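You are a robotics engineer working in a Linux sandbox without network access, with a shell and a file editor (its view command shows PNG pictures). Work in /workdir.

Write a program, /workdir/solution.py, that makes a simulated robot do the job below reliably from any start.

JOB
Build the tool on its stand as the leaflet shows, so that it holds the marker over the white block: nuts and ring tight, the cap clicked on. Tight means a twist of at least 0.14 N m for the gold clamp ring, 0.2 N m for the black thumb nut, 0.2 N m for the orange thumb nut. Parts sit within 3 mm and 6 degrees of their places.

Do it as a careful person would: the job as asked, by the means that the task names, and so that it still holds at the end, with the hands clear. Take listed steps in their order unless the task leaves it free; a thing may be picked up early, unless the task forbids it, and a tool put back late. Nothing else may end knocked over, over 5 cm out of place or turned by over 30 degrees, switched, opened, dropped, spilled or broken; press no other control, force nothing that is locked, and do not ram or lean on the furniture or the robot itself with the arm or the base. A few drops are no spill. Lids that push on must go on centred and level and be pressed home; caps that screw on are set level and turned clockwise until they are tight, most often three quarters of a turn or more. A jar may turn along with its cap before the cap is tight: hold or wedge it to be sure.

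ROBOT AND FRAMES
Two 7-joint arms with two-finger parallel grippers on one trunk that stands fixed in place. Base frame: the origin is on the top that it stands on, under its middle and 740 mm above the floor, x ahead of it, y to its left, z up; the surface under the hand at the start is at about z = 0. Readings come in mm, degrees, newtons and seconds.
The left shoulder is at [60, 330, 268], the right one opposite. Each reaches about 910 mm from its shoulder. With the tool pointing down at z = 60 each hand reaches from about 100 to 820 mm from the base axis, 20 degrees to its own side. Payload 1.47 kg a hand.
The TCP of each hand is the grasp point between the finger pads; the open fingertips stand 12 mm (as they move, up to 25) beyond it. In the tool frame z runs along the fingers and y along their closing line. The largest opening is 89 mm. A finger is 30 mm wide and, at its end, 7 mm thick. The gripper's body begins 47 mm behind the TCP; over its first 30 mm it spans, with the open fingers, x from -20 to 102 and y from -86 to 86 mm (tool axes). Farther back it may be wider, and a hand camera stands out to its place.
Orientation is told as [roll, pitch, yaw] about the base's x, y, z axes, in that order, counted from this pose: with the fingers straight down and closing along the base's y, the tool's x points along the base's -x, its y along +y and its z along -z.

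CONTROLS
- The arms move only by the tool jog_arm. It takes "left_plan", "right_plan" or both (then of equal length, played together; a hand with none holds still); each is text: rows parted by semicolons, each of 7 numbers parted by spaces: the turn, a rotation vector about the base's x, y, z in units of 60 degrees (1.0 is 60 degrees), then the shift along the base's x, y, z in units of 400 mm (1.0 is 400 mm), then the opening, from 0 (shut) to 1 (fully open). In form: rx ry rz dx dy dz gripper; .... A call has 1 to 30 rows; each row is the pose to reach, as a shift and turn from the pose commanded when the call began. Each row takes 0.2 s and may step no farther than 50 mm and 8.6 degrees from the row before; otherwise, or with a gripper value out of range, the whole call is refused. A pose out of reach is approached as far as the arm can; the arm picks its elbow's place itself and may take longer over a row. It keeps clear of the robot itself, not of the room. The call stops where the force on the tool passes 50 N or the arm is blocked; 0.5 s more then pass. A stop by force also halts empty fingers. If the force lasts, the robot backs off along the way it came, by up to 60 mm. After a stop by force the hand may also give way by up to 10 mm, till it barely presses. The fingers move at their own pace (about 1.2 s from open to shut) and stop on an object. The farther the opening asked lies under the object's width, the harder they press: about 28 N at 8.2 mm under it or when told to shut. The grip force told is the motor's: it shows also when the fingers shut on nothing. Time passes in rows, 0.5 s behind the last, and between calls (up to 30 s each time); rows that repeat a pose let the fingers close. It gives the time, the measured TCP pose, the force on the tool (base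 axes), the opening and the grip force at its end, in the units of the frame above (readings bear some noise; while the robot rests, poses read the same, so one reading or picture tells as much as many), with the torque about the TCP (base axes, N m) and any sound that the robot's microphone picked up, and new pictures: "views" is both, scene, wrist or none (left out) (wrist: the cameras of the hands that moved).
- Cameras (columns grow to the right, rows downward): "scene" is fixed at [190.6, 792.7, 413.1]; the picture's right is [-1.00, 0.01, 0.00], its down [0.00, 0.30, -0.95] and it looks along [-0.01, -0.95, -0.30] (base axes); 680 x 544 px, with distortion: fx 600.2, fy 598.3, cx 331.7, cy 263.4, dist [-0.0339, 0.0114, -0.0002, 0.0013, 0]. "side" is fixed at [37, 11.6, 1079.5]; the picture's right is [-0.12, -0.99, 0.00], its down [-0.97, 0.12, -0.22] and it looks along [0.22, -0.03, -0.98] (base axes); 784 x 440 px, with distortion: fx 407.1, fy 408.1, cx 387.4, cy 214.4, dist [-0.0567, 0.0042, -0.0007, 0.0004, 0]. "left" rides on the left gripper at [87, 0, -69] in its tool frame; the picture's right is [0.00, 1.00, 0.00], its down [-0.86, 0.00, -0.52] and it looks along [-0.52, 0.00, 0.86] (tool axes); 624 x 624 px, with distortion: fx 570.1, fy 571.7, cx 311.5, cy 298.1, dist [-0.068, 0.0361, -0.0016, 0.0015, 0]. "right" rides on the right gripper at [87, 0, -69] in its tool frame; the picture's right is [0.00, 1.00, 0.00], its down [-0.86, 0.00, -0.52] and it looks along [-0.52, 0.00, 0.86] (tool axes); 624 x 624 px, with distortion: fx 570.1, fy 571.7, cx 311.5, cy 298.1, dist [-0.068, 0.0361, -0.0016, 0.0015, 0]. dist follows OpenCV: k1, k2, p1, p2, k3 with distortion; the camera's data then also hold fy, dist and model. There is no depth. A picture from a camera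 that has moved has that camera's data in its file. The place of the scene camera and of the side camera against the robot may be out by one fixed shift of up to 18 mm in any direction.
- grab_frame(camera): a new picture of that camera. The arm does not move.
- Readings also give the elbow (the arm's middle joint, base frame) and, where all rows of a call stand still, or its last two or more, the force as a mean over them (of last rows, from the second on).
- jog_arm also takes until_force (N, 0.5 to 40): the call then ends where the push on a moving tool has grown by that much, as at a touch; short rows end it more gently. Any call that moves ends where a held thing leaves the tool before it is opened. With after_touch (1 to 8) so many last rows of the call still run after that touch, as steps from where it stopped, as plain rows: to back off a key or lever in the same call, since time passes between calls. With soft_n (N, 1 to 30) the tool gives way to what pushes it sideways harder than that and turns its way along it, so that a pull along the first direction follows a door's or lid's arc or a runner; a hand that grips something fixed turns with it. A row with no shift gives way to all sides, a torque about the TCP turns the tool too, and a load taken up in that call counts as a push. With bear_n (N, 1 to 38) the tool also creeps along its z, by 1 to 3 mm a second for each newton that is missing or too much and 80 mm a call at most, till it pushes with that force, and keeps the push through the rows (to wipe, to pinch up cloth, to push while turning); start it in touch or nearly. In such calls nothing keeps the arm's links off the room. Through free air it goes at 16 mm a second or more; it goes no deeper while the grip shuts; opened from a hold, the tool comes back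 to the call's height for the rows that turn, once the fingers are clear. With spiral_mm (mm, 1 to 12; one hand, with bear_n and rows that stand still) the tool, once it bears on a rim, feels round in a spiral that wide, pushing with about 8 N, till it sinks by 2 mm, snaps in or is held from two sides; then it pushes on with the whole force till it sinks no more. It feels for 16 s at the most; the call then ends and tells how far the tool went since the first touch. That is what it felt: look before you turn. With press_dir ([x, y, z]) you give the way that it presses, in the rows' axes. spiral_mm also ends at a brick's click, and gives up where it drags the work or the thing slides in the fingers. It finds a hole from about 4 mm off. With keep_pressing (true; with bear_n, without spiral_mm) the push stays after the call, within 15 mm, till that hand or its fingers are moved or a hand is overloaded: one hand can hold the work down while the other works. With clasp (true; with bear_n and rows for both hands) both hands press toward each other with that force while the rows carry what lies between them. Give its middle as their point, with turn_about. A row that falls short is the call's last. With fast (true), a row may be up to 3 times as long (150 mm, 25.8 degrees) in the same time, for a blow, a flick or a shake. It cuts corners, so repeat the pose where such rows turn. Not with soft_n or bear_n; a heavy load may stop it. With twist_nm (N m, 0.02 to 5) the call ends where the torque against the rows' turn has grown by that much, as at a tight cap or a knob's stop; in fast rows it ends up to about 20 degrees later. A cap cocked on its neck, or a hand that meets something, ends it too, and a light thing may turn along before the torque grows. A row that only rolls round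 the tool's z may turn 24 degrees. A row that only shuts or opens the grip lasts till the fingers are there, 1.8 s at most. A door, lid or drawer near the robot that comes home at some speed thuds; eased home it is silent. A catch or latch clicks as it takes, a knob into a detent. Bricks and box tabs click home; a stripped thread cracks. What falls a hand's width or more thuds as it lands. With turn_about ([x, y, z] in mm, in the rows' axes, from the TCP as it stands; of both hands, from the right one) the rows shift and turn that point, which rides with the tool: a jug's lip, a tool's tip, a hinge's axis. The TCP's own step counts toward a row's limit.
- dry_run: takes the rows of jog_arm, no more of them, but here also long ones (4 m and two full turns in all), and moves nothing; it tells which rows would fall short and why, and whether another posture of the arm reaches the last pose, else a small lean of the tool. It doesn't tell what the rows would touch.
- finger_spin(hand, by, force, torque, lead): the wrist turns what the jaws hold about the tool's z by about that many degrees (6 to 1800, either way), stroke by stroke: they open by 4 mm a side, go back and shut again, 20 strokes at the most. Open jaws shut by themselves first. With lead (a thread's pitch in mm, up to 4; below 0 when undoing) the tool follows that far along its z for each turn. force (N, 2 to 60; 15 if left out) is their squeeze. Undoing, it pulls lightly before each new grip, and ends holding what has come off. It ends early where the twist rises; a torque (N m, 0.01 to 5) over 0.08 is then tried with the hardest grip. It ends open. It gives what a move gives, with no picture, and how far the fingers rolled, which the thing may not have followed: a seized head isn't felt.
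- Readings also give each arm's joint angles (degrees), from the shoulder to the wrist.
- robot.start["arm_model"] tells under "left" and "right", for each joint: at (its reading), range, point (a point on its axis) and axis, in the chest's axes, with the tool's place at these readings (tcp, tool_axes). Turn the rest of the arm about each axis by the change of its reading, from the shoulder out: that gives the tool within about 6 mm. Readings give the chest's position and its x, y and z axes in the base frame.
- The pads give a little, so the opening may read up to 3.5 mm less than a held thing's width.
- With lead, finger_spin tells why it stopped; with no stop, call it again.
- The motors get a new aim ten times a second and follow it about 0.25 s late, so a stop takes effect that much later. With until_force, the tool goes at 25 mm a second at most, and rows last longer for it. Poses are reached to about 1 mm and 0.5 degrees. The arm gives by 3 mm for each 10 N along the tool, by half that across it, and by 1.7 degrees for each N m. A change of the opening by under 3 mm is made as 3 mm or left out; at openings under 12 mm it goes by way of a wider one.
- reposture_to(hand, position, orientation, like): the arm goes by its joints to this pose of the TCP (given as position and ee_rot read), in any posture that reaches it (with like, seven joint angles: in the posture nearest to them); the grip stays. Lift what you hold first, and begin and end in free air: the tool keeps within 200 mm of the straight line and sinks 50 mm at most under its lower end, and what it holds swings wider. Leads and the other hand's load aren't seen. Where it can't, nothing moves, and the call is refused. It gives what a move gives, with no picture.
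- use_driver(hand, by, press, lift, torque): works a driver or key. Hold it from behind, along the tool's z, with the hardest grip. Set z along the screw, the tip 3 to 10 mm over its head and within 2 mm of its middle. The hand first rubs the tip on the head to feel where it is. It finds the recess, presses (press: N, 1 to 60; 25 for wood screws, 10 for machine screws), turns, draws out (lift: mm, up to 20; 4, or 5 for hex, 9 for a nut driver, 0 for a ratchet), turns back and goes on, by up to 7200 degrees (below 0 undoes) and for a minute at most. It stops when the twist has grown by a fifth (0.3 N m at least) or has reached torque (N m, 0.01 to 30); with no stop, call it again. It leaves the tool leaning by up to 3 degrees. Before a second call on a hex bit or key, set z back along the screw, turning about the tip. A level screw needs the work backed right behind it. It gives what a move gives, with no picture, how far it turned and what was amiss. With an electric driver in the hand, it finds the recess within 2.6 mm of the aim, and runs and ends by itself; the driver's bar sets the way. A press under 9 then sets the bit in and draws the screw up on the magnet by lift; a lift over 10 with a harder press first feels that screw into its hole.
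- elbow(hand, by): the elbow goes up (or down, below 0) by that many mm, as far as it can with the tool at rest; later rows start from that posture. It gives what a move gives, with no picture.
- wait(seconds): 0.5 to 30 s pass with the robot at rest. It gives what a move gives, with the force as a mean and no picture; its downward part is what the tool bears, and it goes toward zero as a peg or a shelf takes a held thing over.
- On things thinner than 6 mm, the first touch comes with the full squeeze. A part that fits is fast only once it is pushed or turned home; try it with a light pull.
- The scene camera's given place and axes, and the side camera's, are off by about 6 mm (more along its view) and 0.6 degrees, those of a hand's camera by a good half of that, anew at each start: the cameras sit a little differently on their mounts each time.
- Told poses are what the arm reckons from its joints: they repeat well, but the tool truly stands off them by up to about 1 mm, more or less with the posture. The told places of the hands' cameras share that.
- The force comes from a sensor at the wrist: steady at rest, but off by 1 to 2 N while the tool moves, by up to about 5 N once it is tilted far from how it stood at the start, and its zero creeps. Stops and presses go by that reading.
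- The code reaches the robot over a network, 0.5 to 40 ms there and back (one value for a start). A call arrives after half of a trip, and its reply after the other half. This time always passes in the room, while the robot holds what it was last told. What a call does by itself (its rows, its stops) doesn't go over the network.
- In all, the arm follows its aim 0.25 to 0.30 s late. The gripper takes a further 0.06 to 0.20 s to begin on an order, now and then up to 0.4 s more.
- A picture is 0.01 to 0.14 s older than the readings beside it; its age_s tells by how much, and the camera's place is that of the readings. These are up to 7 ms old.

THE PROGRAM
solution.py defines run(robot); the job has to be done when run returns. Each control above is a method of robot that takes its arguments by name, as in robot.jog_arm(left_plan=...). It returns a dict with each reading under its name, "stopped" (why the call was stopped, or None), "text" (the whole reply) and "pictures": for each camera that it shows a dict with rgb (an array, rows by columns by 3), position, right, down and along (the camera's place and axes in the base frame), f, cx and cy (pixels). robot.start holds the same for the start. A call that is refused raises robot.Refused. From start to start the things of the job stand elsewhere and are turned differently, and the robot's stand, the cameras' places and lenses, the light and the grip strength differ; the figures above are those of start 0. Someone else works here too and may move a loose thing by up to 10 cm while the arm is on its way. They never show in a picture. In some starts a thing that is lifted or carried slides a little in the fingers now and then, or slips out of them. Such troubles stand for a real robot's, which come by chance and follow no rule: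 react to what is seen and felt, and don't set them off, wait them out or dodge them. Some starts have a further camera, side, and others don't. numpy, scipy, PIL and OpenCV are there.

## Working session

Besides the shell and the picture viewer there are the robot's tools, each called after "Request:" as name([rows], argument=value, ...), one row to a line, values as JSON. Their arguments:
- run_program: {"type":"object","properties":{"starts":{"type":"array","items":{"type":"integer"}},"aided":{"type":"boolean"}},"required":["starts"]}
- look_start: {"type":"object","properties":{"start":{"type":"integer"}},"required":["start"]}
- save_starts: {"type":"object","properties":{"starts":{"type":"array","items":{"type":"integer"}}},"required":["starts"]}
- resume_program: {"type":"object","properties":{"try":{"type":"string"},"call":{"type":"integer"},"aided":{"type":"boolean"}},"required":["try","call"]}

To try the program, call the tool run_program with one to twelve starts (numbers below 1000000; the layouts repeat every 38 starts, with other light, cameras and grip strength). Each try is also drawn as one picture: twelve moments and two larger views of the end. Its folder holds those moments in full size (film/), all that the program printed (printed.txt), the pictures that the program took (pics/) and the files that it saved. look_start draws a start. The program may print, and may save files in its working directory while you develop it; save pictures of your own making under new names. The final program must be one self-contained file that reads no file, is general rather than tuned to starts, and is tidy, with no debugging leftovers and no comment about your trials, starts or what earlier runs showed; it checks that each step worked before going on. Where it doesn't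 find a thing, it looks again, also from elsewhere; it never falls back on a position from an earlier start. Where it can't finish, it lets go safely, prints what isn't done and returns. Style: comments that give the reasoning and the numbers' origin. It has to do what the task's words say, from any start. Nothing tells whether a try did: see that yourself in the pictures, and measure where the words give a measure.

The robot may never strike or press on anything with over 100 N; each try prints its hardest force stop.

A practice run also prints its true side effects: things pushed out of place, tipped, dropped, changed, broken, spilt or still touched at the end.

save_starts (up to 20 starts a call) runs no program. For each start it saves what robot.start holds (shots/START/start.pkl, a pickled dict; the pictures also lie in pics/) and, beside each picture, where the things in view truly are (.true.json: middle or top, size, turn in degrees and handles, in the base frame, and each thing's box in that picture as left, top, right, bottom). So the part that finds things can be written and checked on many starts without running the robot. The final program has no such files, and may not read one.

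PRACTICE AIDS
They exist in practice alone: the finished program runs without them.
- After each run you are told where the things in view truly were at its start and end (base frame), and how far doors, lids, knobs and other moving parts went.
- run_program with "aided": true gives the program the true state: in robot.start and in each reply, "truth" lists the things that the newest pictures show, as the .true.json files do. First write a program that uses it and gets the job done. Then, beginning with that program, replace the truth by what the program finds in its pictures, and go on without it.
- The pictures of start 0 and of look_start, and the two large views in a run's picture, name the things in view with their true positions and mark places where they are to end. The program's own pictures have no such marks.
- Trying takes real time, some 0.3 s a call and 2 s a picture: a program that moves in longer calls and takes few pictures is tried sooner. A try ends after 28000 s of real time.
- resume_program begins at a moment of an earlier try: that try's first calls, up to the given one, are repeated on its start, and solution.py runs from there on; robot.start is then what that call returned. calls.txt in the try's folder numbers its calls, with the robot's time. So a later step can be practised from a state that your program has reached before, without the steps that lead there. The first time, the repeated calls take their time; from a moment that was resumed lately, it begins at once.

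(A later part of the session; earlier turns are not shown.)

```bash
cd /workdir; cat src/e_hand.py
```

```text
# ---------------------------------------------------------------- clearance and moves

class Thing:
    """A part or a piece of furniture, at the pose where it was last seen. It moves along with its base."""

    def __init__(self, kind, T, base=None):
        self.kind, self.shape, self.pose, self.base = kind, SHAPES[kind], T, base
        self.placed = self.lost = False

    @property
    def middle(self):
        return carry(self.pose, self.shape.middle)


def ball_skin(count=160):
    z = np.linspace(-1, 1, count)
    angle = np.arange(count) * np.pi * (3 - np.sqrt(5))
    return np.c_[np.sqrt(1 - z * z) * np.cos(angle), np.sqrt(1 - z * z) * np.sin(angle), z]


def box_corners(boxes):
    return np.concatenate([list(itertools.product(*box.T)) for box in boxes])


def lowest(boxes, T):
    return carry(T, box_corners(boxes))[:, 2].min()


def box_gap(boxes, T, points):
    """How near the points come to boxes that are given in the frame T (up to 60 mm)."""
    local = carry(inverse(T), points)
    local = local[((local > boxes.min((0, 1)) - 60) & (local < boxes.max((0, 1)) + 60)).all(1)]
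    outside = np.maximum(boxes[:, None, 0] - local, local - boxes[:, None, 1]).clip(0)
    return float(np.sqrt((outside * outside).sum(-1).min(initial=3600)))


def swept(boxes, travel):
    """The room that the boxes take when the tool comes in along its z."""
    return boxes - np.array([(0, 0, travel), (0, 0, 0)])


def backed(T, distance):
    return T @ pose(z=-distance)


# The robot refuses a move that brings a hand within about 200 mm of the other arm's shoulder.
SHOULDER_ROOM = np.concatenate([hoop(165, z, 48) for z in range(230, 701, 20)])


class Surroundings:
    """All that one arm must keep clear of, as points: the things, and the other arm.

    A plan for later moves leaves that arm out, as it will have made way by then. For a part
    that lies on something, that top is the floor, and what is lower doesn't count.
    """

    def __init__(self, hand, skip=(), later=False, floor=0.0):
        self.hand, self.floor, other = hand, floor, hand.other
        clouds = [carry(t.pose, t.shape.skin) for t in hand.cell.known(without=[hand.load, *skip])]
        clouds.append(SHOULDER_ROOM + other.arm.shoulder * (1, 1, 0))
        if not later:
            clouds += [middle + r * ball_skin() for middle, r in zip(other.arm.balls(other.joints), other.arm.ball_radius)]
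            clouds.append(carry(other.pose, box_corners(hand_boxes(other.width))))
        points = np.concatenate(clouds)
        self.points, self.tree = points[points[:, 2] > floor + 1], cKDTree(points, balanced_tree=False)

    def gap(self, boxes, T):
        return box_gap(boxes, T, self.points)

    def arm_gap(self, joints):
        """The room round the links from the elbow on; the upper arm only sweeps over its own column."""
        arm = self.hand.arm
        balls = arm.balls(joints)[..., 5:, :]
        distance = np.minimum(self.tree.query(balls, distance_upper_bound=150)[0], balls[..., 2])
        return (distance - arm.ball_radius[5:]).min(-1)

    def tool_gap(self, T, opening):
        """The room round the gripper and its load, the table included."""
        return min(self.hand.lowest_point(T, opening), *(self.gap(*solid) for solid in self.hand.bulk(T, opening)))

    def posture(self, poses):
        """The easiest posture at the first pose from which the arm can pass through the rest, and its cost."""
        arm, later, total = self.hand.arm, None, None
        for T in poses[::-1]:
            joints = arm.postures(T)
            joints = joints[np.argsort(arm.strain(joints))[:30]]
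            if not len(joints):
                return np.inf, None
            gap = self.arm_gap(joints)
            cost = (arm.strain(joints) + np.where(gap > 5, (1 - gap / 50).clip(0) * 3, np.inf)) / len(poses)
            if later is not None:
                change = np.abs(joints[:, None] - later)
                cost += (total + (change[..., [0, 2, 4]].max(-1) / 30) ** 2
                         + np.where(change.max(-1) > 110, np.inf, 0)).min(1)
            later, total = joints, cost
        return float(total.min()), later[total.argmin()]


def between(A, B, count):
    """Poses on the straight way from A to B, in count steps."""
    twist = np.r_[B[:3, 3] - A[:3, 3], np.radians(turn_between(A, B))]
    return [twisted(A, twist * k / count, A[:3, 3]) for k in range(1, count + 1)]


GIVE = 0.5              # how far a push leaves the tool behind its aim, in mm for each newton
OVER_PARTS = 114.0      # the hands cross the bench above the tallest loose part, the body (108 mm)


class Hand:
    """One arm with its gripper and camera."""

    def __init__(self, cell, side):
        self.cell, self.side = cell, side
        chest = pose(*cell.readings["chest position"])
        chest[:3, :3] = np.transpose(cell.readings["chest axes"])
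        self.arm = Arm(cell.readings["arm_model"][side], chest)
        self.mount = np.eye(4)
        self.aim = self.pose            # the pose last commanded, from which rows count
        self.opening = FULL_OPENING     # as last asked; 0 when it grips
        self.load = self.hold = None    # what it holds, and that thing's pose in the tool frame
        self.seen = self.held = None    # that pose as the camera shows it, and the opening read on gripping
        self.pick = None                # how and where it was taken
        self.way_out = None             # in a tight place: the direction out, and how far along it the free air begins
        self.failures = []              # tool poses at which something went wrong

    def reading(self, name):
        return np.array(self.cell.readings[f"{self.side}_{name}"], float)

    @property
    def other(self):
        return self.cell.hands[self is self.cell.hands[0]]

    @property
    def pose(self):
        return pose(*self.reading("position"), *self.reading("ee_rot")[::-1]) @ DOWN

    @property
    def joints(self):
        return self.reading("joint angles")

    @property
    def width(self):
        return float(self.reading("grip_width"))

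    def bulk(self, T, opening):
        """The boxes round the gripper and its load at the tool pose T, each set with its frame."""
        return [(hand_boxes(opening), T)] + ([(self.load.shape.bounds, T @ self.hold)] if self.load else [])

    def lowest_point(self, T, opening):
        return min(lowest(*solid) for solid in self.bulk(T, opening))

    def distrust(self, T):
        """The extra cost of a pose like those that failed before."""
        return 1.5 * sum(alike(T, failure, 25, 25) for failure in self.failures)

    def look(self):
        picture = self.cell.call("grab_frame", camera=self.side)["pictures"][self.side]
        return View(picture, self, self.width)

    def plan(self, rows):
        """jog_arm's text for (pose, opening) rows."""
        numbers = [np.r_[turn_between(self.aim, T) / 60, (T[:3, 3] - self.aim[:3, 3]) / 400, min(opening / FULL_OPENING, 1)]
                   for T, opening in rows]
        return {f"{self.side}_plan": "; ".join(" ".join(f"{n:.6f}" for n in row) for row in numbers)}

    def act(self, control, aim=None, **arguments):
        """Call a control that moves this hand. Friction leaves it up to 0.7 mm off its aim; if it
        is farther off, or was stopped, or finds its own way, the robot has taken a new aim where it is."""
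        reply = self.cell.call(control, **arguments)
        kept = (aim is not None and not reply["stopped"] and norm(aim[:3, 3] - self.pose[:3, 3]) < 1.5 + 0.4 * norm(self.reading("force"))
                and norm(turn_between(aim, self.pose)) < 1.5)
        self.aim = aim if kept else shifted(self.pose, z=-GIVE * self.reading("force")[2] * ("bear_n" in arguments))
        if self.load and ("left the tool" in str(reply["stopped"]) or self.width < self.held - 3.5):
            thing, self.load = self.load, None
            thing.pose, thing.lost = self.pose @ self.hold, True
            raise Trouble(f"the {thing.kind} slipped out of the fingers")
        return reply

    def jog(self, rows, **options):
        """Play (pose, opening) rows. Returns why they were stopped, or None."""
        aim = None if "bear_n" in options else rows[-1][0]
        self.opening = rows[-1][1]
        return self.act("jog_arm", aim, views="none", **self.plan(rows), **options)["stopped"]

    def rows(self, stops, step):
        """Poses on the straight ways from stop to stop; a row may turn by 8.6 degrees at most."""
        poses = [self.aim]
        for T in stops:
            count = max(norm(T[:3, 3] - poses[-1][:3, 3]) / step, norm(turn_between(poses[-1], T)) / 8)
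            poses += between(poses[-1], T, int(np.clip(np.ceil(count), 1, 28)))
        return poses[1:]

    def move(self, T, step=40.0, within=5.0):
        """Go straight to T through free air, and get within so many mm of it."""
        stopped = self.jog([(P, self.opening) for P in self.rows([T], step) + [T]])
        if stopped or norm(self.pose[:3, 3] - T[:3, 3]) > within:
            raise Blocked(f"the {self.side} hand did not get through: {stopped or 'out of reach'}")

    def enter(self, outward):
        """Note the way out, before going from here into a tight place."""
        self.way_out = np.array(outward), np.dot(outward, self.aim[:3, 3])

    def leave(self, farther=0.0):
        """Go back out; it does no harm if the arm falls a little short."""
        outward, level = self.way_out
        self.move(shifted(self.aim, *outward * max(level + farther - outward @ self.aim[:3, 3], 0)), 25, np.inf)
        self.way_out = None

    def feel(self, stops, force, step=4.0):
        """Go through the stops until the push has grown by the force. Returns whether it touched."""
        return bool(self.jog([(P, self.opening) for P in self.rows(stops, step)], until_force=force))

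    def set_fingers(self, opening):
        self.jog([(self.aim, opening)] * 2)

    def bear(self, force, rows=3, **options):
        """Creep down until the tool pushes with the force."""
        self.jog([(self.aim, self.opening)] * rows, bear_n=force, press_dir=[0, 0, -1], **options)

    def roll(self, angle, pace, **options):
        """Turn about the tool's axis, clockwise from above, by so many degrees a row."""
        count = int(np.ceil(abs(angle) / pace))
        return self.jog([(self.aim @ pose(yaw=angle * k / count), self.opening) for k in range(1, count + 1)], **options)

    def exit(self, T, joints, level, around, opening):
        """A straight way from T up to a level, and a little aside if that gives more room or reach.

        Returns the pose and the posture at its end, or None.
        """
        best, least = (-np.inf, None), min(around.tool_gap(T, opening), 10) - 1
        for aside in np.r_[[(0, 0, 0)], hoop(60, 0, 8), hoop(130, 0, 8), hoop(220, 0, 8)]:
            P = shifted(T, *aside[:2], max(level - T[2, 3], 0))
            if norm(P[:3, 3] - T[:3, 3]) < 3:
                P, posture = T, joints
            else:
                postures = self.arm.postures(P)
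                postures = postures[np.abs(postures - joints).max(1) < 60]
                if not len(postures):
                    continue
                posture = postures[(norm(postures - joints) / 30 + self.arm.strain(postures)).argmin()]
            strained = max(self.arm.strain(posture) - self.arm.strain(joints), 0)
            merit = min(around.tool_gap(P, opening), 25) - norm(aside) / 15 - 4 * strained
            if merit > best[0] and all(around.tool_gap(Q, opening) >= least for Q in between(T, P, 8)):
                best = merit, (P, posture)
            if best[0] > 21:
                break
        return best[1]

    def route(self, T, joints, around, floor, opening):
        """The lowest clear way to T: up, across by the joints, and down. Returns the ends and the postures across."""
        arm = self.arm

        def clear(a, b):
            """A move by the joints may stray a little from the straight joint path, so it gets 20 mm of room."""
            path = np.linspace(a, b, int(np.abs(b - a).max() / 4) + 2)
            if around.arm_gap(path).min() < 5:
                return False
            poses = arm.tool(path)
            least = max(min(20, *(around.tool_gap(poses[k], opening) - 2 for k in (0, -1))), 7)
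            return all(around.tool_gap(P, opening) > least for P in poses)

        floor = max(min(self.pose[2, 3], T[2, 3]), floor)
        if norm(T[:2, 3] - self.pose[:2, 3]) > 20 or norm(turn_between(self.pose, T)) > 20:
            floor = max(floor, *(P[2, 3] - self.lowest_point(P, opening) + OVER_PARTS for P in (self.pose, T)))
        for detour, level in itertools.product((False, True), np.arange(floor, floor + 420, 40)):
            ends = self.exit(self.pose, self.joints, level, around, opening), self.exit(T, joints, level, around, opening)
            if None in ends:
                continue
            (up, over), stops = zip(*ends)
            if detour:      # by way of an easy posture, 350 mm out from the shoulder
                toward = np.radians(np.mean([stop[0] + stop[2] for stop in stops]) * arm.axes[0, 2])
                spot = arm.shoulder[:2] + 350 * np.array([np.cos(toward), np.sin(toward)])
                easy = around.posture([tool_pose((*spot, max(level, 380)), np.degrees(toward) + 180)])[1]
                stops = stops[0], easy, stops[1]
            if stops[1] is not None and all(clear(a, b) for a, b in zip(stops, stops[1:])):
                return up, stops, over
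        raise Trouble(f"no clear way for the {self.side} hand")

    def reposture(self, T, joints):
        angles = Rotation.from_matrix((T @ DOWN)[:3, :3]).as_euler("xyz", degrees=True)
        reply = self.act("reposture_to", T, hand=self.side, position=T[:3, 3].tolist(),
                         orientation=angles.tolist(), like=joints.tolist())
        if reply["stopped"]:
            raise Blocked(f"the {self.side} arm was stopped: {reply['stopped']}")

    def travel(self, T, joints=None, floor=0.0, opening=None):
        """Go to a pose in free air, in the given posture or else the easiest, crossing no lower than the floor."""
        around = Surroundings(self)
        joints = around.posture([T])[1] if joints is None else joints
        if joints is None:
            raise Trouble(f"out of the {self.side} hand's reach")
        if opening is not None and opening < self.opening - 1:
            self.set_fingers(opening)
        # reposture_to wants the tool near the straight line, so a wide swing goes in legs of so many degrees.
        for leg in (70, 35, 20):
            up, stops, over = self.route(T, joints, around, floor, max(self.width, opening or 0))
            legs = [q for a, b in zip(stops, stops[1:])
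                    for q in np.linspace(a, b, int(np.abs(b - a)[:6].max() / leg) + 2)[1:]]
            try:
                if norm(up[:3, 3] - self.pose[:3, 3]) > 1:
                    self.move(up)
                if opening is not None and opening > self.opening + 1:
                    self.set_fingers(opening)
                for q in legs[:-1]:
                    self.reposture(self.arm.tool(q), q)
                self.reposture(over, legs[-1])
                if over is not T:
                    self.move(T)
                return
            except Blocked as why:
                print(f"{why}; trying a higher way")
                floor = up[2, 3] + 40
        raise Trouble(f"the {self.side} hand can't get there")


class Cell:
    """The robot, its latest readings, and what is known of the bench."""

    def __init__(self, robot):
        self.robot, self.readings = robot, robot.start
        self.hands = [Hand(self, side) for side in ("left", "right")]
        self.things = [Thing("trunk", pose())]
        self.sounds = []

    def call(self, control, **arguments):
        try:
            reply = getattr(self.robot, control)(**arguments)
        except self.robot.Refused as why:
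            raise Blocked(f"{control} was refused: {why}") from why
        self.readings = reply if "left_position" in reply else self.readings
        self.sounds.append(str(reply.get("heard", "")))
        return reply

    def all_of(self, kind):
        return [thing for thing in self.things if thing.kind == kind]

    @property
    def stand(self):
        return next(iter(self.all_of("stand")), None)

    def known(self, without=()):
        return [thing for thing in self.things if not thing.lost and thing not in without]

    def solids(self, without=()):
        """The things that may hide others in a picture, as (shape, pose) pairs."""
        return [(t.shape, t.pose) for t in self.known(without) if t.kind != "walls"]

    def move(self, thing, T):
        """Note a thing's new pose, and that of all that rides on it."""
        for rider in self.things:
            if rider.base is thing:
                self.move(rider, T @ inverse(thing.pose) @ rider.pose)
        thing.pose = T

    def on_bench(self, points):
        """The bench reaches 650 mm to each side of the stand; until that is found, the middle is searched."""
        x, y = self.stand.pose[:2, 3] if self.stand else (100, 0)
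        return (np.abs(points[:, 1] - y) < (630 if self.stand else 400)) & (points[:, 0] < x + 380) & (points[:, 0] > -60)

    def make_way(self, hand, floor=0.0):
        """Park the other hand high up, out on its own side."""
        other = hand.other
        side = np.sign(other.arm.shoulder[1])
        if other.pose[2, 3] > 430 and side * other.pose[1, 3] > 480:
            return
        around = Surroundings(other)
        for azimuth in (85, 70, 55, 40):
            spot = other.arm.shoulder[:2] + carry(pose(yaw=side * azimuth), (270, 0, 0))[:2]
            T = tool_pose((*spot, 460), side * (azimuth + 110))
            cost, joints = around.posture([T])
            if cost < 1 and around.tool_gap(T, FULL_OPENING) > 45:
                other.travel(T, joints, floor)
                return
        raise Trouble(f"no room to park the {other.side} hand")
```

```bash
cd /workdir; cat src/f_survey.py src/c_wander.py
```

```text
# ---------------------------------------------------------------- finding things

ON_BENCH = {"stand": 1, "easel": 1, "rack": 1, "body": 1, "block": 1, "mount": 1, "carriage": 1, "plate": 1,
            "post": 2, "black nut": 2, "orange nut": 1, "ring": 1}
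# Where the other parts stand in the rack: along it, and the height of their lower end.
IN_RACK = (("rod", -95, 4), ("rod", -55, 4), ("spring", -20, 20), ("spring", 15, 20), ("cap", 50, 20), ("marker", 90, 23))


def overlap(a, b):
    """Whether two things claim the same room, by more than the 4 mm that a far look may be off."""
    apart = norm(carry(a.pose, a.shape.middle) - carry(b.pose, b.shape.middle))
    if not 22 < apart < 450:
        return apart <= 22
    for outer, inner in ((a, b), (b, a)):
        back = inverse(outer.pose) @ inner.pose
        points = carry(back, np.r_[inner.shape.skin[::3], [inner.shape.middle]])
        if any((points @ faces[:, :3].T + faces[:, 3]).max(1).min() < -4 for faces in outer.shape.solids):
            return True
    return False


def in_frame(tool, points):
    """Which points a hand's camera would show well: inside the picture, and not near the fingers."""
    local = carry(inverse(tool @ CAMERA), points)
    x, y = local[:, :2].T / np.maximum(local[:, 2], 1)
    return (np.abs(x) < 0.47 - 0.5 * (y - 0.05).clip(0)) & (y > -0.45) & (y < 0.33)


def calibrate(hand, views):
    """Correct the camera's place on the hand so that all its looks at the stand agree.

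    In each look the stand and the open fingers are fitted freely. The fingers
    fix where the camera is; the stand, seen from several sides, how it is turned.
    Until the stand has been found, the fingers alone must do.
    """
    stand = hand.cell.stand
    others = hand.cell.solids(without=[stand])
    # What is expected: the mount within 2 to 3 mm and 0.3 degrees; the stand flat on the table.
    prior = np.r_[2, 2, 3, np.radians([0.3] * 3), 20, 20, 1.5, np.radians([0.15, 0.15, 5])] ** -2.0
    total, stand_pose = np.zeros(12), stand.pose if stand else pose()
    for turn, reaches in enumerate(((16, 10, 6, 4), (40, 24, 16, 10, 6, 3), (16, 10, 6, 3), (4, 2, 2))):
        A, b = np.diag(prior), -prior * total
        for view, shape in itertools.product(views, [SHAPES["stand"]] * bool(stand) + [OPEN_FINGERS] * bool(turn)):
            is_stand = shape is not OPEN_FINGERS
            expected = stand_pose if is_stand else view.tool
            centre = expected[:3, 3]
            T, support = fit(view, shape, expected, (3, 3, 3, 0.3, 0.3, 0.3) if turn else ON_TABLE,
                             reaches[-4:] if is_stand else reaches, others)
            if support < (0.5 if is_stand else 0.75):
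                continue
            seen, pull = Sight(view, shape, T, others).equations(T, centre, 2)
            pull += seen @ np.r_[T[:3, 3] - centre, np.radians(turn_between(expected, T))]
            # Each look at the stand has an error of its own: the arm reckons to 0.5 mm, and the
            # plate's bevelled edge leaves its distance open. The fingers are the same in all looks.
            slip = np.r_[(0.5, 0.5, 2) if is_stand else (0.1, 0.1, 0.1), np.radians([0.15, 0.15, 0.1])]
            loosen = np.linalg.inv(np.eye(6) + seen * slip ** 2) / (1 if is_stand else len(views))
            R, lever = view.camera[:3, :3], np.cross(np.eye(3), centre - view.eye)
            jacobian = np.c_[np.block([[R, -lever @ R], [0 * R, R]]), -np.eye(6) * is_stand]
            A, b = A + jacobian.T @ loosen @ seen @ jacobian, b - jacobian.T @ loosen @ pull
        step = np.linalg.solve(A, b)
        total += step
        hand.mount = hand.mount @ twisted(np.eye(4), step[:6], np.zeros(3))
        stand_pose = twisted(stand_pose, step[6:], stand_pose[:3, 3])


def stations_round(hand, point):
    """Up to three tool poses, well apart, from which the hand's camera looks at a point; and their total cost."""
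    around, options = Surroundings(hand, later=True), []
    for yaw, (distance, pitch, cost) in itertools.product(range(0, 360, 30), ((320, 0, 0), (320, 20, 1), (430, 10, 2))):
        T = tool_pose(point, yaw, pitch) @ pose(*(-CAMERA[:3, 3] - distance * CAMERA[:3, 2]))
        if around.tool_gap(T, FULL_OPENING) > 25:
            eye = carry(T, CAMERA[:3, 3])
            hidden = any(blocked(shape.solids, carry(inverse(at), [point]), carry(inverse(at), eye))[0]
                         for shape, at in hand.cell.solids())
            options.append((cost + 3 * hidden + around.posture([T])[0] + hand.distrust(T), yaw, T))
    chosen = []
    for cost, yaw, T in sorted(options, key=lambda option: option[0]):
        if cost < 8 and len(chosen) < 3 and all(abs(wrap(yaw - other)) > 70 for _, other, _ in chosen):
            chosen.append((cost, yaw, T))
    return sum(cost - 8 for cost, _, _ in chosen), [T for _, _, T in chosen]


def look_round(hands, point, count=3):
    """Pictures of a point from so many sides, by the hand that reaches round it best."""
    # A hand that is parked has a long way to come.
    _, stations, hand = min(((cost + norm(hand.pose[:2, 3] - point[:2]) / 200, stations, hand) for hand in hands
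                             for cost, stations in [stations_round(hand, point)]), key=lambda option: option[0])
    views = []
    for T in stations[:count]:
        try:
            hand.cell.make_way(hand)
            hand.travel(T, opening=FULL_OPENING)
            views.append(hand.look())
        except Trouble as why:
            print(why)
            hand.failures.append(T)
    return views


class Survey:
    """Looks over the bench from high up, always from where most of the unseen table shows."""

    HEIGHT = 400.0      # the fingertips stay over 100 mm above the easel, the tallest thing

    def __init__(self, cell):
        self.cell = cell
        self.spots = np.array([(x, y, 10.0) for x in range(-20, 700, 40) for y in range(-960, 961, 40)])
        self.views, self.sightings = [], []

    def shown(self, tool):
        shown = in_frame(tool, self.spots)
        for thing in self.cell.things:
            if thing.kind in ("trunk", "easel", "corner"):
                back = inverse(thing.pose)
                shown[shown] = ~blocked(thing.shape.solids, carry(back, self.spots[shown]),
                                        carry(back @ tool, CAMERA[:3, 3]), -12)
        return shown

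    def next_station(self, hand, looks):
        """The best place for another look by this hand, while its half has table seen fewer times than that."""
        side = np.sign(hand.arm.shoulder[1])
        seen = sum(self.shown(view.tool) * 1 for view in self.views) + np.zeros(len(self.spots))
        wanted = self.cell.on_bench(self.spots) & (side * self.spots[:, 1] > -30) & (seen < looks)
        around = Surroundings(hand)
        stations = [tool_pose((x, side * y, self.HEIGHT), yaw) for x in (260, 350, 440)
                    for y in range(-60, 560, 100) for yaw in range(0, 360, 30)]
        gains = [(self.shown(T) & wanted).sum() for T in stations]
        for k in np.argsort(gains)[::-1]:
            if gains[k] < 4:
                break
            if around.tool_gap(stations[k], FULL_OPENING) > 45 and around.posture([stations[k]])[0] < 1:
                return stations[k]
        return None

    def study(self, view):
        if np.allclose(view.hand.mount, np.eye(4)):
            calibrate(view.hand, [view])
        self.views.append(view)
        ahead = view.eye[:2] + 250 * view.camera[:2, 2] / norm(view.camera[:2, 2])
        self.sightings += [(support, kind, T, view) for kind in TOP_FACES
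                           for support, T in search(view, kind, ahead, 330) if support > 0.55]
        self.sort_out()

    def sort_out(self):
        """Keep the best-supported sightings that fit together: no two in one place, none behind the easel."""
        def agreeing(kind, T):
            """The same thing in other views, which are off by up to 12 mm before the cameras are calibrated."""
            best = {}
            for support, other, at, view in self.sightings:
                if other == kind and norm(at[:2, 3] - T[:2, 3]) < 14:
                    best[view] = max(best.get(view, (0,)), (support, *at[:2, 3]))
            return np.array(list(best.values()))

        ranked = []
        for support, kind, T, view in self.sightings:
            same = agreeing(kind, T)
            middle = np.average(same[:, 1:], 0, weights=same[:, 0] - 0.5)
            ranked.append((support + 0.08 * min(len(same) - 1, 2), kind, shifted(T, *(middle - T[:2, 3])), view))
        order = {"stand": 0, "easel": 1, "rack": 2}
        ranked.sort(key=lambda r: (order.get(r[1], 3), -r[0]))
        cell = self.cell
        cell.things = cell.all_of("trunk")
        for score, kind, T, view in ranked:
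            thing = Thing(kind, T)
            if (score < 0.7 or len(cell.all_of(kind)) >= ON_BENCH[kind]
                    or not (100 < T[0, 3] < 450 if kind == "stand" else cell.stand and cell.on_bench(T[None, :3, 3])[0])
                    or any(overlap(thing, other) for other in cell.things)
                    or any(blocked(e.shape.solids, carry(inverse(e.pose), [thing.middle]), carry(inverse(e.pose), view.eye), 5)[0]
                           for e in cell.all_of("easel"))):
                continue
            cell.things.append(thing)
            if kind == "stand":
                cell.things += [Thing("corner", pose(*(T[:2, 3] + corner))) for corner in CORNERS]
        # Until the stand tells where the walls are, they are taken to be as near as the bench allows.
        cell.things.append(Thing("walls", pose(*(cell.stand.pose[:2, 3] if cell.stand else (230, 230)))))
        for rack in cell.all_of("rack"):
            cell.things += [Thing(kind, rack.pose @ pose(x, 0, z), rack) for kind, x, z in IN_RACK]

    def missing(self):
        return [kind for kind, count in ON_BENCH.items() if len(self.cell.all_of(kind)) < count]

    def sweep(self, looks):
        """Look until all the table has been seen so many times; after the first round, only while something is missing."""
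        for hand in self.cell.hands:
            for _ in range(8):
                station = self.next_station(hand, looks) if looks == 1 or self.missing() else None
                if station is None:
                    break
                self.cell.make_way(hand, self.HEIGHT)
                hand.travel(station, floor=self.HEIGHT)
                self.study(hand.look())

    def calibrate(self):
        """Calibrate both cameras on three looks at the stand or more, and study all the pictures anew."""
        stand, views = self.cell.stand, self.views
        for hand in self.cell.hands:
            good = sum(Sight(view, stand.shape, stand.pose).share > 0.6 for view in views if view.hand is hand)
            if good < 3:
                views += look_round([hand], stand.middle, 3 - good)
            calibrate(hand, [view for view in views if view.hand is hand])
        self.views, self.sightings = [], []
        for view in views:
            self.study(view)

    def run(self):
        cell = self.cell
        self.sort_out()
        for looks in (1, 2, 3):
            if not cell.stand:
                self.sweep(looks)
        if cell.stand:
            self.calibrate()
        for looks in (1, 2, 3):
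            self.sweep(looks)
        for kind in self.missing():
            if kind in ("stand", "rack", "easel"):
                raise Trouble(f"the {kind} was not found")
            for _ in range(ON_BENCH[kind] - len(cell.all_of(kind))):
                cell.things.append(Thing(kind, cell.stand.pose))
                cell.things[-1].lost = True


# ---------------------------------------------------------------- things in any pose

class Clues:
    """The edges in a view that the known things don't account for, when a kind of thing is sought near a point."""

    def __init__(self, view, known, kind, near):
        self.view, self.kind, self.blurs = view, kind, {}
        self.mask = view.open_mask.copy()
        for thing in known:
            # A part may lie on the stand or the rack, so their tops are left open.
            flat = thing.kind in ("stand", "rack")
            for skin in thing.shape.skins[flat:]:
                self.cover(carry(thing.pose, skin))
            if flat:
                pixels, depth = view.project(carry(thing.pose, thing.shape.rows[:, :3]))
                for pixel, far in zip(pixels[depth > 40], depth[depth > 40]):
                    cv2.circle(self.mask, pixel.astype(int), int(2.8 * view.focal[0] / far) + 1, 0, -1)
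        self.field = (view.gold_field(4.5 * self.scale(near)) if kind == "spring" else view.field) * self.mask

    def cover(self, points):
        pixels, depth = self.view.project(points)
        if (depth > 40).sum() > 2:
            outline = cv2.convexHull(pixels[depth > 40].astype(np.int32))
            cv2.fillConvexPoly(self.mask, outline, 0)
            cv2.polylines(self.mask, [outline], True, 0, 9)

    def scale(self, point):
        """Pixels to the millimetre at a point."""
        return self.view.focal[0] / max(self.view.project(point)[1], 40)

    def at(self, image, points):
        """An image's values at the points; 0 outside the picture."""
        pixels = self.view.project(points)[0]
        column, row = pixels.clip(0, self.view.size - 1).astype(int).T
        return image[row, column] * self.view.inside(pixels)

    def blurred(self, pixels):
        """The field spread by so many pixels, as two channels; a clear edge keeps the length 1."""
        key = round(max(pixels, 1) * 2) / 2
        if key not in self.blurs:
            field = cv2.GaussianBlur(np.dstack([self.field.real, self.field.imag]), (0, 0), key) * (0.5 + key)
            self.blurs[key] = (field / np.maximum(norm(field), 1)[..., None]).astype(np.float32)
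        return self.blurs[key]

    def strangeness(self, points):
        """How much unexplained edge lies within 5 mm or so of each point, at half its worth where
        the colour is wrong; and whether the view shows the point."""
        spread = 5 * self.view.focal[0] / self.view.eye[2]
        tint = coloured_like(self.view, self.kind, self.view.smooth) * self.mask
        edges, tint, free = (self.at(cv2.GaussianBlur(image.astype(np.float32), (0, 0), spread), points)
                             for image in (np.abs(self.field), tint, self.mask))
        return edges / (free + 0.1) * np.minimum(0.5 + 3 * tint, 1) * (free > 0.3), free > 0.3

    def drawing(self, shape, T):
        """The shape's edges that face this view at the pose T: points (own frame), and strokes that add up to 1."""
        eye = carry(inverse(T), self.view.eye)
        points = shape.outline(eye)
        keep = ~blocked(shape.solids, points, eye)
        world = carry(T, points[keep])
        step = self.view.project(world + shape.edges[keep, 3:6] @ T[:3, :3].T)[0] - self.view.project(world)[0]
        weight = shape.edges[keep, 7] * norm(step) + 1e-9
        return points[keep], -np.exp(2j * np.arctan2(step[:, 1], step[:, 0])) * weight / weight.sum()

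    def agreement(self, drawing, poses, blur):
        """How well the picture bears a drawing out (0 to 1) at each of some nearly equal poses."""
        points, strokes = drawing
        world = points @ poses[:, :3, :3].swapaxes(1, 2) + poses[:, None, :3, 3]
        field = cv2.remap(self.blurred(blur * self.scale(world[0, 0])), self.view.project(world)[0].astype(np.float32),
                          None, cv2.INTER_LINEAR)
        return field[..., 0] @ strokes.real + field[..., 1] @ strokes.imag


LONG = ("post", "rod", "spring", "marker", "cap")
DISCS = ("black nut", "orange nut", "ring")
EITHER_END = ("post", "rod", "spring")


def attitudes(kind, step):
    """The ways in which a fallen thing may be turned, about a step (degrees) apart.

    Long and round things may point anywhere; the broad ones land on their base, or lean on an edge.
    """
    if kind not in LONG + DISCS:
        leans = [pose()] + [pose(yaw=way, pitch=12) @ pose(yaw=-way) for way in range(0, 360, 90)]
        return [lean @ pose(yaw=yaw) for lean in leans for yaw in np.arange(0, 360, step)]
    found = [pose(yaw=yaw) for yaw in range(15, 90, 15) if kind == "post"]
    for tilt in np.linspace(0, 180, 2 * round(90 / step) + 1):
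        if tilt < 90.1 or kind not in EITHER_END:
            count = max(round(360 * np.sin(np.radians(tilt)) / step), 1)
            found += [pose(yaw=360 * k / count, pitch=tilt) for k in range(count)]
    return found


def centred(shape, T, point):
    """T moved so that the shape's middle is at the point."""
    return shifted(T, *(point - carry(T, shape.middle)))


def rough_poses(clues, kind, centre, count):
    """The likeliest poses near a point. For each attitude the drawing is slid over each view, and
    the scores are added up over a grid in space."""
    shape = SHAPES[kind]
    cell = max(1.0, shape.radius / 25)
    reach = int(min(shape.radius + 15, 55) / cell)
    size = fft.next_fast_len(2 * (reach + int(shape.radius / cell) + 2))
    across, up = np.arange(-reach, reach + 1) * cell, np.arange(max(centre[2] - 35, 2), centre[2] + 45, cell)
    grid = np.stack(np.meshgrid(centre[0] + across, centre[1] + across, up), -1).reshape(-1, 3)
    plans = []
    for clue in clues:
        middle, pitch = clue.view.project(centre)[0], cell * clue.scale(centre)
        axis = (np.arange(size) - size // 2) * pitch
        pixels = (np.dstack(np.meshgrid(axis, axis)) + middle).astype(np.float32)
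        field = cv2.remap(clue.blurred(0.9 * pitch), pixels, None, cv2.INTER_LINEAR)
        column, row = ((clue.view.project(grid)[0] - middle) / pitch + size // 2).round().clip(0, size - 1).astype(int).T
        plans.append((clue, middle, pitch, fft.fft2(field[..., 0] + 1j * field[..., 1]), row * size + column))
    found = []
    for attitude in attitudes(kind, np.degrees(3.2 * cell / shape.radius)):
        T, total = centred(shape, attitude, centre), 0
        for clue, middle, pitch, spectrum, index in plans:
            points, strokes = clue.drawing(shape, T)
            column, row = ((clue.view.project(carry(T, points))[0] - middle) / pitch).round().astype(int).T
            stamp = np.zeros((size, size), np.complex64)
            np.add.at(stamp, (row % size, column % size), strokes)
            total = total + fft.ifft2(spectrum * fft.fft2(stamp).conj()).real.ravel()[index]
        total[grid[:, 2] < centre[2] - carry(T, shape.skin)[:, 2].min() - 2 * cell] = -1     # sunk into the table
        found.append((total.max(), centred(shape, T, grid[total.argmax()])))
    kept = []
    for _, T in sorted(found, key=lambda f: -f[0]):
        if len(kept) < count and not any(alike(T, other, 8 + shape.radius / 3, 20) for other in kept):
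            kept.append(T)
    return kept


def likeness(clues, shape, T):
    """How well all the views bear a pose out (0 to 1). What is hidden in a view doesn't count against it;
    the square roots make a match in one view alone count for little."""
    roots = shown = 0
    for clue in clues:
        points, strokes = drawing = clue.drawing(shape, T)
        share = np.abs(strokes) @ clue.at(clue.mask, carry(T, points))
        roots += np.sqrt(share * max(clue.agreement(drawing, T[None], 0.7)[0], 0))
        shown += share
    return float(roots / max(shown, 0.7 * len(clues))) ** 2


def polish(clues, shape, T, free=(1, 1, 1, 1, 1, 1), blurs=(2, 1.4, 1, 0.7, 0.7)):
    """Climb to the pose that the views bear out best, by trials of shrinking size along and about
    the free ones of the base's axes. Returns its likeness and the pose."""
    trials = np.random.default_rng(0)
    for blur in blurs:
        drawings = [clue.drawing(shape, T) for clue in clues]
        for size in (1.0, 0.5, 0.25):
            twists = trials.normal(size=(120, 6)) * (trials.random((120, 6)) < 0.6) * size * blur * free
            twists[0] = 0
            poses = np.tile(T, (120, 1, 1))
            poses[:, :3, :3] = Rotation.from_rotvec(twists[:, 3:] / shape.radius).as_matrix() @ T[:3, :3]
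            poses[:, :3, 3] = carry(T, shape.middle) + twists[:, :3] - poses[:, :3, :3] @ shape.middle
            T = poses[sum(clue.agreement(drawing, poses, blur) for clue, drawing in zip(clues, drawings)).argmax()]
    return likeness(clues, shape, T), T


def best_pose(clues, kind, centre):
    """The pose near a point that fits a thing of this kind best, with its likeness."""
    found = [polish(clues, SHAPES[kind], T) for T in rough_poses(clues, kind, centre, 8)]
    return max((f for f in found if any(right_colour(clue.view, kind, f[1]) for clue in clues)),
               key=lambda f: f[0], default=(0.0, None))
```

```bash
cd /workdir; cat dev/mk.py dev/r1.py dev/hooks.py dev/fake.py dev/lg.sh dev/t16.py dev/build.sh; ls runs
```

```text
"""mk.py runner [last] [state.pkl]"""
import sys,glob,base64,ast,pickle
src=''.join(open(f).read() for f in sorted(glob.glob('/workdir/src/[a-y]_*.py')))+open('/workdir/dev/hooks.py').read()
last=int(sys.argv[2]) if len(sys.argv)>2 else 99
st=base64.b64encode(open(sys.argv[3],'rb').read()).decode() if len(sys.argv)>3 else ''
if st: print('resume at call',pickle.load(open(sys.argv[3],'rb'))['n'])
src+=f'\nLAST={last}\nSTATE={st!r}\n'+open('/workdir/dev/'+sys.argv[1]).read()
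ast.parse(src); open('/workdir/solution.py','w').write(src)

def run(robot):
    steps = []; D.robot = robot; D.done = 0
    try:
        if STATE:
            cell, steps = restore(robot, pickle.loads(base64.b64decode(STATE)))
        else:
            cell = Cell(robot); Survey(cell).run()
            steps = leaflet(cell.stand)
            for t in cell.things: log(t.kind, P(t.pose), 'LOST' * t.lost)
        D.steps = steps
        for k, step in list(enumerate(steps))[D.done:LAST]:
            snapshot(cell, steps, k); log('STEP', k, step.kind, 'at call', D.n)
            do_step(cell, step); D.done = k + 1
        print('built')
    except Exception as e:
        log(traceback.format_exc()); print('ENDED at step %d' % D.done, repr(e))
    if steps: snapshot(cell, steps, 'end')
    for h in cell.hands:
        log(h.side, h.mount[:3, 3], turn_between(np.eye(4), h.mount))
        if D.done == 17: cell.make_way(h)

# ---- development hooks
import pickle, time, base64, traceback, sys, io, builtins
np.set_printoptions(precision=2, suppress=True, linewidth=220)
class D: n = 0; cell = None; file = None; fits = []; t0 = time.time(); looks = []; truth = {}; robot = None; steps = []; model = None; cams = {}; before = None
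def log(*a):
    if D.file is None: D.file = open('log.txt', 'w')
    builtins.print(*[round(float(x), 2) if isinstance(x, (float, np.floating)) else x for x in a], file=D.file, flush=True)
def print(*a):
    builtins.print('#%d' % D.n, *[str(x)[:150] for x in a]); log('PRINT', *a)
def P(T):
    return None if T is None else '[%.1f %.1f %.1f y%.1f t%.1f]' % (*T[:3, 3], yaw_of(T), tilt_of(T))
_call = Cell.call
def _logged_call(self, control, **k):
    D.cell = self
    if D.before: k = D.before(self, control, k)
    try: r = _call(self, control, **k)
    except Trouble as e:
        D.n += 1; log('  #%d' % D.n, control, 'REFUSED', e); raise
    D.n += 1
    side = k.get('hand') or k.get('camera') or ('left' if 'left_plan' in k else 'right')
    if control == 'grab_frame':
        if 'truth' in r: D.truth[D.n] = r['truth']
        log('  #%d look %s' % (D.n, side)); return r
    extra = {a: b for a, b in k.items() if not a.endswith('_plan') and a not in ('views', 'hand', 'position', 'orientation', 'like', 'press_dir')}
    if control == 'dry_run': log('  #%d dry' % D.n, r['text'][:200]); return r
    known = ('time_s', 'chest', 'left_', 'right_')
    more = [l for l in r['text'].split('\n') if l and not l.startswith(known) and 'joints allow' not in l]
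    log('  #%d t%.0f/%.0f %s %s' % (D.n, r['time_s'], time.time() - D.t0, control[:3], side[0]), len(k.get(side + '_plan', '').split(';')), extra or '', r[side + '_position'], r[side + '_ee_rot'],
        'F', r[side + '_force'], 'M', r[side + '_torque'], 'w', r[side + '_grip_width'], r[side + '_gripper_force'], *more)
    return r
Cell.call = _logged_call
_look = Hand.look
def _numbered_look(self):
    v = _look(self); v.n = D.n; D.looks.append(D.n); D.cams[D.n] = (self.side, self.mount.copy(), v.opening, v.tool[:3, 3].copy()); return v
Hand.look = _numbered_look
KIND = {id(s): k for k, s in SHAPES.items()}
def note(view, who, shape, T0, T, s, **more):
    D.fits.append(dict(n=getattr(view, 'n', 0), side=view.hand.side, mount=view.hand.mount.copy(), opening=view.opening, who=who, kind=KIND.get(id(shape)), T0=T0, T=T, sup=s, **{'riders': [], 'others': [], **more}))
_fit = fit
def fit(view, shape, T, free=ON_TABLE, reaches=(6, 4, 3, 2, 2), others=(), axes=None, riders=()):
    R, s = _fit(view, shape, T, free, reaches, others, axes, riders)
    who = sys._getframe(1).f_code.co_name
    if who not in ('search', '<listcomp>', 'calibrate'):
        A = (np.eye(4) if axes is None else axes)[:3, :3]
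        log('    fit', who, KIND.get(id(shape)), 'sup %.2f' % s, 'd', A.T @ (carry(R, shape.middle) - carry(T, shape.middle)), A.T @ turn_between(T, R))
        note(view, who, shape, T, R, s, free=free, axes=axes, reaches=reaches, riders=[(KIND.get(id(a)), b) for a, b in riders], others=[(KIND.get(id(a)), b) for a, b in others])
    return R, s
_search = search
def search(view, kind, around, radius, count=4, others=()):
    r = _search(view, kind, around, radius, count, others)
    if radius < 300:
        log('    search', kind, radius, [(round(float(s), 2), (T[:2, 3] - around).round(1).tolist()) for s, T in r])
        for s, T in r[:1]: note(view, 'search', SHAPES[kind], T, T, s, others=[(KIND.get(id(a)), b) for a, b in others])
    return r
_polish = polish
def polish(clues, shape, T, *a, **k):
    s, R = _polish(clues, shape, T, *a, **k)
    who = sys._getframe(1).f_code.co_name
    if who not in ('best_pose', '<listcomp>'):
        log('    polish', who, KIND.get(id(shape)), '%.2f' % s, P(T), '->', P(R))
        for c in clues: note(c.view, who, shape, T, R, s)
    return s, R
_best_pose = best_pose
def best_pose(clues, kind, centre):
    s, T = _best_pose(clues, kind, centre); log('    best_pose', kind, centre, '%.2f' % s, P(T))
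    for c in clues if T is not None else (): note(c.view, 'best%d' % len(D.fits), SHAPES[kind], T, T, s)
    return s, T
_leads = leads
def leads(*a):
    r = _leads(*a); log('    leads', [(round(float(m), 2), p.round().tolist(), int(v)) for m, p, v in r]); return r
_plan = plan
def plan(cell, step, starts, relays=None):
    if relays is not None: return _plan(cell, step, starts, relays)
    t = time.time(); r = cost, thing, pick, spot = _plan(cell, step, starts)
    log('  PLAN %s cost %.1f (%.1fs)' % (step.kind, cost, time.time() - t), *(() if pick is None else (pick.hand.side, 'pick %.1f pitch %d graze %s open %.0f' % (pick.cost, pick.pitch, pick.grazing, pick.opening), 'thing', P(thing.pose), 'spot', P(spot))))
    return r
def _announce(name):
    f = globals()[name]
    def g(*a, **k):
        log(' >', name, *[getattr(x, 'kind', '') for x in a if hasattr(x, 'kind')]); return f(*a, **k)
    globals()[name] = g
for _name in ('find', 'set_down', 'install', 'tighten', 'press_home', 'check', 'true_up', 'recover', 'lower'): _announce(_name)
_find = find
def find(cell, thing):
    snapshot(cell, D.steps, 'find%d' % D.n)
    _find(cell, thing); log('  FOUND', thing.kind, P(thing.pose), 'middle', thing.middle, 'in rack' * bool(thing.base)); builtins.print('#%d found' % D.n, thing.kind, P(thing.pose))
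CLASSES = {c.__name__: c for c in (Thing, Step, Hand, Cell, Pick, Arm)}
class Saver(pickle.Pickler):
    def persistent_id(self, o):
        if isinstance(o, type) and CLASSES.get(o.__name__) is o: return 'c', o.__name__
        if isinstance(o, Shape): return 's', KIND[id(o)]
        if o is D.robot: return 'r', 0
class Loader(pickle.Unpickler):
    def persistent_load(self, p):
        return CLASSES[p[1]] if p[0] == 'c' else SHAPES[p[1]] if p[0] == 's' else D.robot
def snapshot(cell, steps, name):
    keep = cell.readings; cell.readings = {k: v for k, v in keep.items() if k not in ('pictures', 'truth')}
    f = io.BytesIO(); Saver(f).dump((cell, [{k: s.__dict__[k] for k in ('thing', 'turned', 'begun')} for s in steps])); cell.readings = keep
    pickle.dump(dict(n=D.n, blob=f.getvalue(), done=getattr(D, 'done', 0)), open('state_%s.pkl' % name, 'wb'))
    pickle.dump((D.fits, D.looks, D.cams), open('fits.pkl', 'wb')); pickle.dump(D.truth, open('truth.pkl', 'wb'))
def restore(robot, st):
    D.robot = robot; cell, saved = Loader(io.BytesIO(st['blob'])).load()
    steps = leaflet(cell.stand)
    for s, d in zip(steps, saved): s.__dict__.update(d)
    D.n, D.done = st['n'], st['done']
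    return cell, steps
"""a kinematic stand-in for the robot, for planning checks"""
import sys,io; sys.path.insert(0,'/workdir/dev')
from lib import *
class Refused(Exception): pass
class Fake:
    Refused=Refused
    def __init__(s,i):
        s.start=pickle.load(open(f'/workdir/shots/{i%38}/start.pkl','rb')); s.r=dict(s.start)
        s.arm={h:Arm(s.start['arm_model'][h],pose(*s.start['chest position'])) for h in('left','right')}; s.n=0
    def setq(s,h,q,T):
        s.r=dict(s.r); s.r[h+'_joint angles']=list(q); s.r[h+'_position']=list(T[:3,3]); s.r[h+'_ee_rot']=list(Rotation.from_matrix((T@DOWN)[:3,:3]).as_euler('xyz',degrees=True)); s.r['stopped']=None; s.n+=1
        return s.r
    def reposture_to(s,hand,position,orientation,like): return s.setq(hand,like,pose(*position,*orientation[::-1])@DOWN)
    def jog_arm(s,**k):
        h='left' if 'left_plan' in k else 'right'; row=np.array(k[h+'_plan'].split(';')[-1].split(),float)
        T=pose(*s.r[h+'_position'],*s.r[h+'_ee_rot'][::-1])@DOWN; T=twisted(T,np.r_[row[3:6]*400,np.radians(row[:3]*60)],T[:3,3])
        Q=s.arm[h].postures(T); q=Q[norm(Q-s.r[h+'_joint angles']).argmin()]; s.setq(h,q,T); s.r[h+'_grip_width']=row[6]*88.8; return s.r
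    def dry_run(s,**k): return {'stopped':None}
    def grab_frame(s,camera): return {'pictures':s.start['pictures']}
def load_state(run,name):
    st=pickle.load(open(f'/workdir/runs/{run}/state_{name}.pkl','rb')); r=Fake(int(run.split('start')[1]))
    class Loader(pickle.Unpickler):
        def persistent_load(self,p): return m.__dict__[p[1]] if p[0]=='c' else SHAPES[p[1]] if p[0]=='s' else r
    cell,saved=Loader(io.BytesIO(st['blob'])).load(); r.r.update(cell.readings)
    for h in cell.hands: r.arm[h.side]=h.arm
    steps=leaflet(cell.stand)
    for s,d in zip(steps,saved): s.__dict__.update(d)
    return cell,steps
def P(T): return None if T is None else '[%.1f %.1f %.1f y%.1f t%.1f]' % (*T[:3, 3], yaw_of(T), tilt_of(T))
np.set_printoptions(precision=2,suppress=True,linewidth=200)
#!/bin/bash
# lg.sh run from-pattern [n]
awk "/$2/{f=1} f" /workdir/runs/$1/log.txt | grep -v "genexpr\|^  File\|^    [a-z~^]* *[a-z_.]*(\|~~~\|^Traceback" | sed 's/, /,/g; s/stopped in row/STOP/; s/(left hand): //; s/(right hand): //; s/the force on the tool changed by as.*/force/' | cut -c1-${W:-190} | head -${3:-60}
from fake import *
import time
cell,steps=load_state('027_start0','end')
for t in cell.things: print(t.kind,P(t.pose),t.placed)
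step=steps[3]; thing=[t for t in cell.all_of('post') if not t.placed][0]
for hand in cell.hands:
    hand.failures.clear()
    for seating in (True,False):
        ps=picks(hand,thing,thing.pose,seating); print(hand.side,seating,[(round(p.cost,1),p.pitch) for p in ps[:12]])
#!/bin/bash
cd /workdir; cat src/[a-y]_*.py "$@" > solution.py; python -c "import ast;ast.parse(open('/workdir/solution.py').read())"; wc -l solution.py
003_start0
004_start0
005_start0
006_start0
006_start15
006_start21
006_start23
007_start0
008_start0
009_start0
010_start0
011_start0
012_start0
013_start0
014_start0
015_start0
016_start0
017_start1
017_start10
017_start2
017_start3
017_start4
017_start5
017_start6
017_start7
017_start8
017_start9
018_start10
019_start10
020_start10
021_start10
022_start10
023_start1
023_start10
023_start3
023_start4
023_start5
023_start7
024_start10
025_start10
026_start10
027_start0
027_start1
027_start10
027_start3
028_start1
029_start3
030_start3
```

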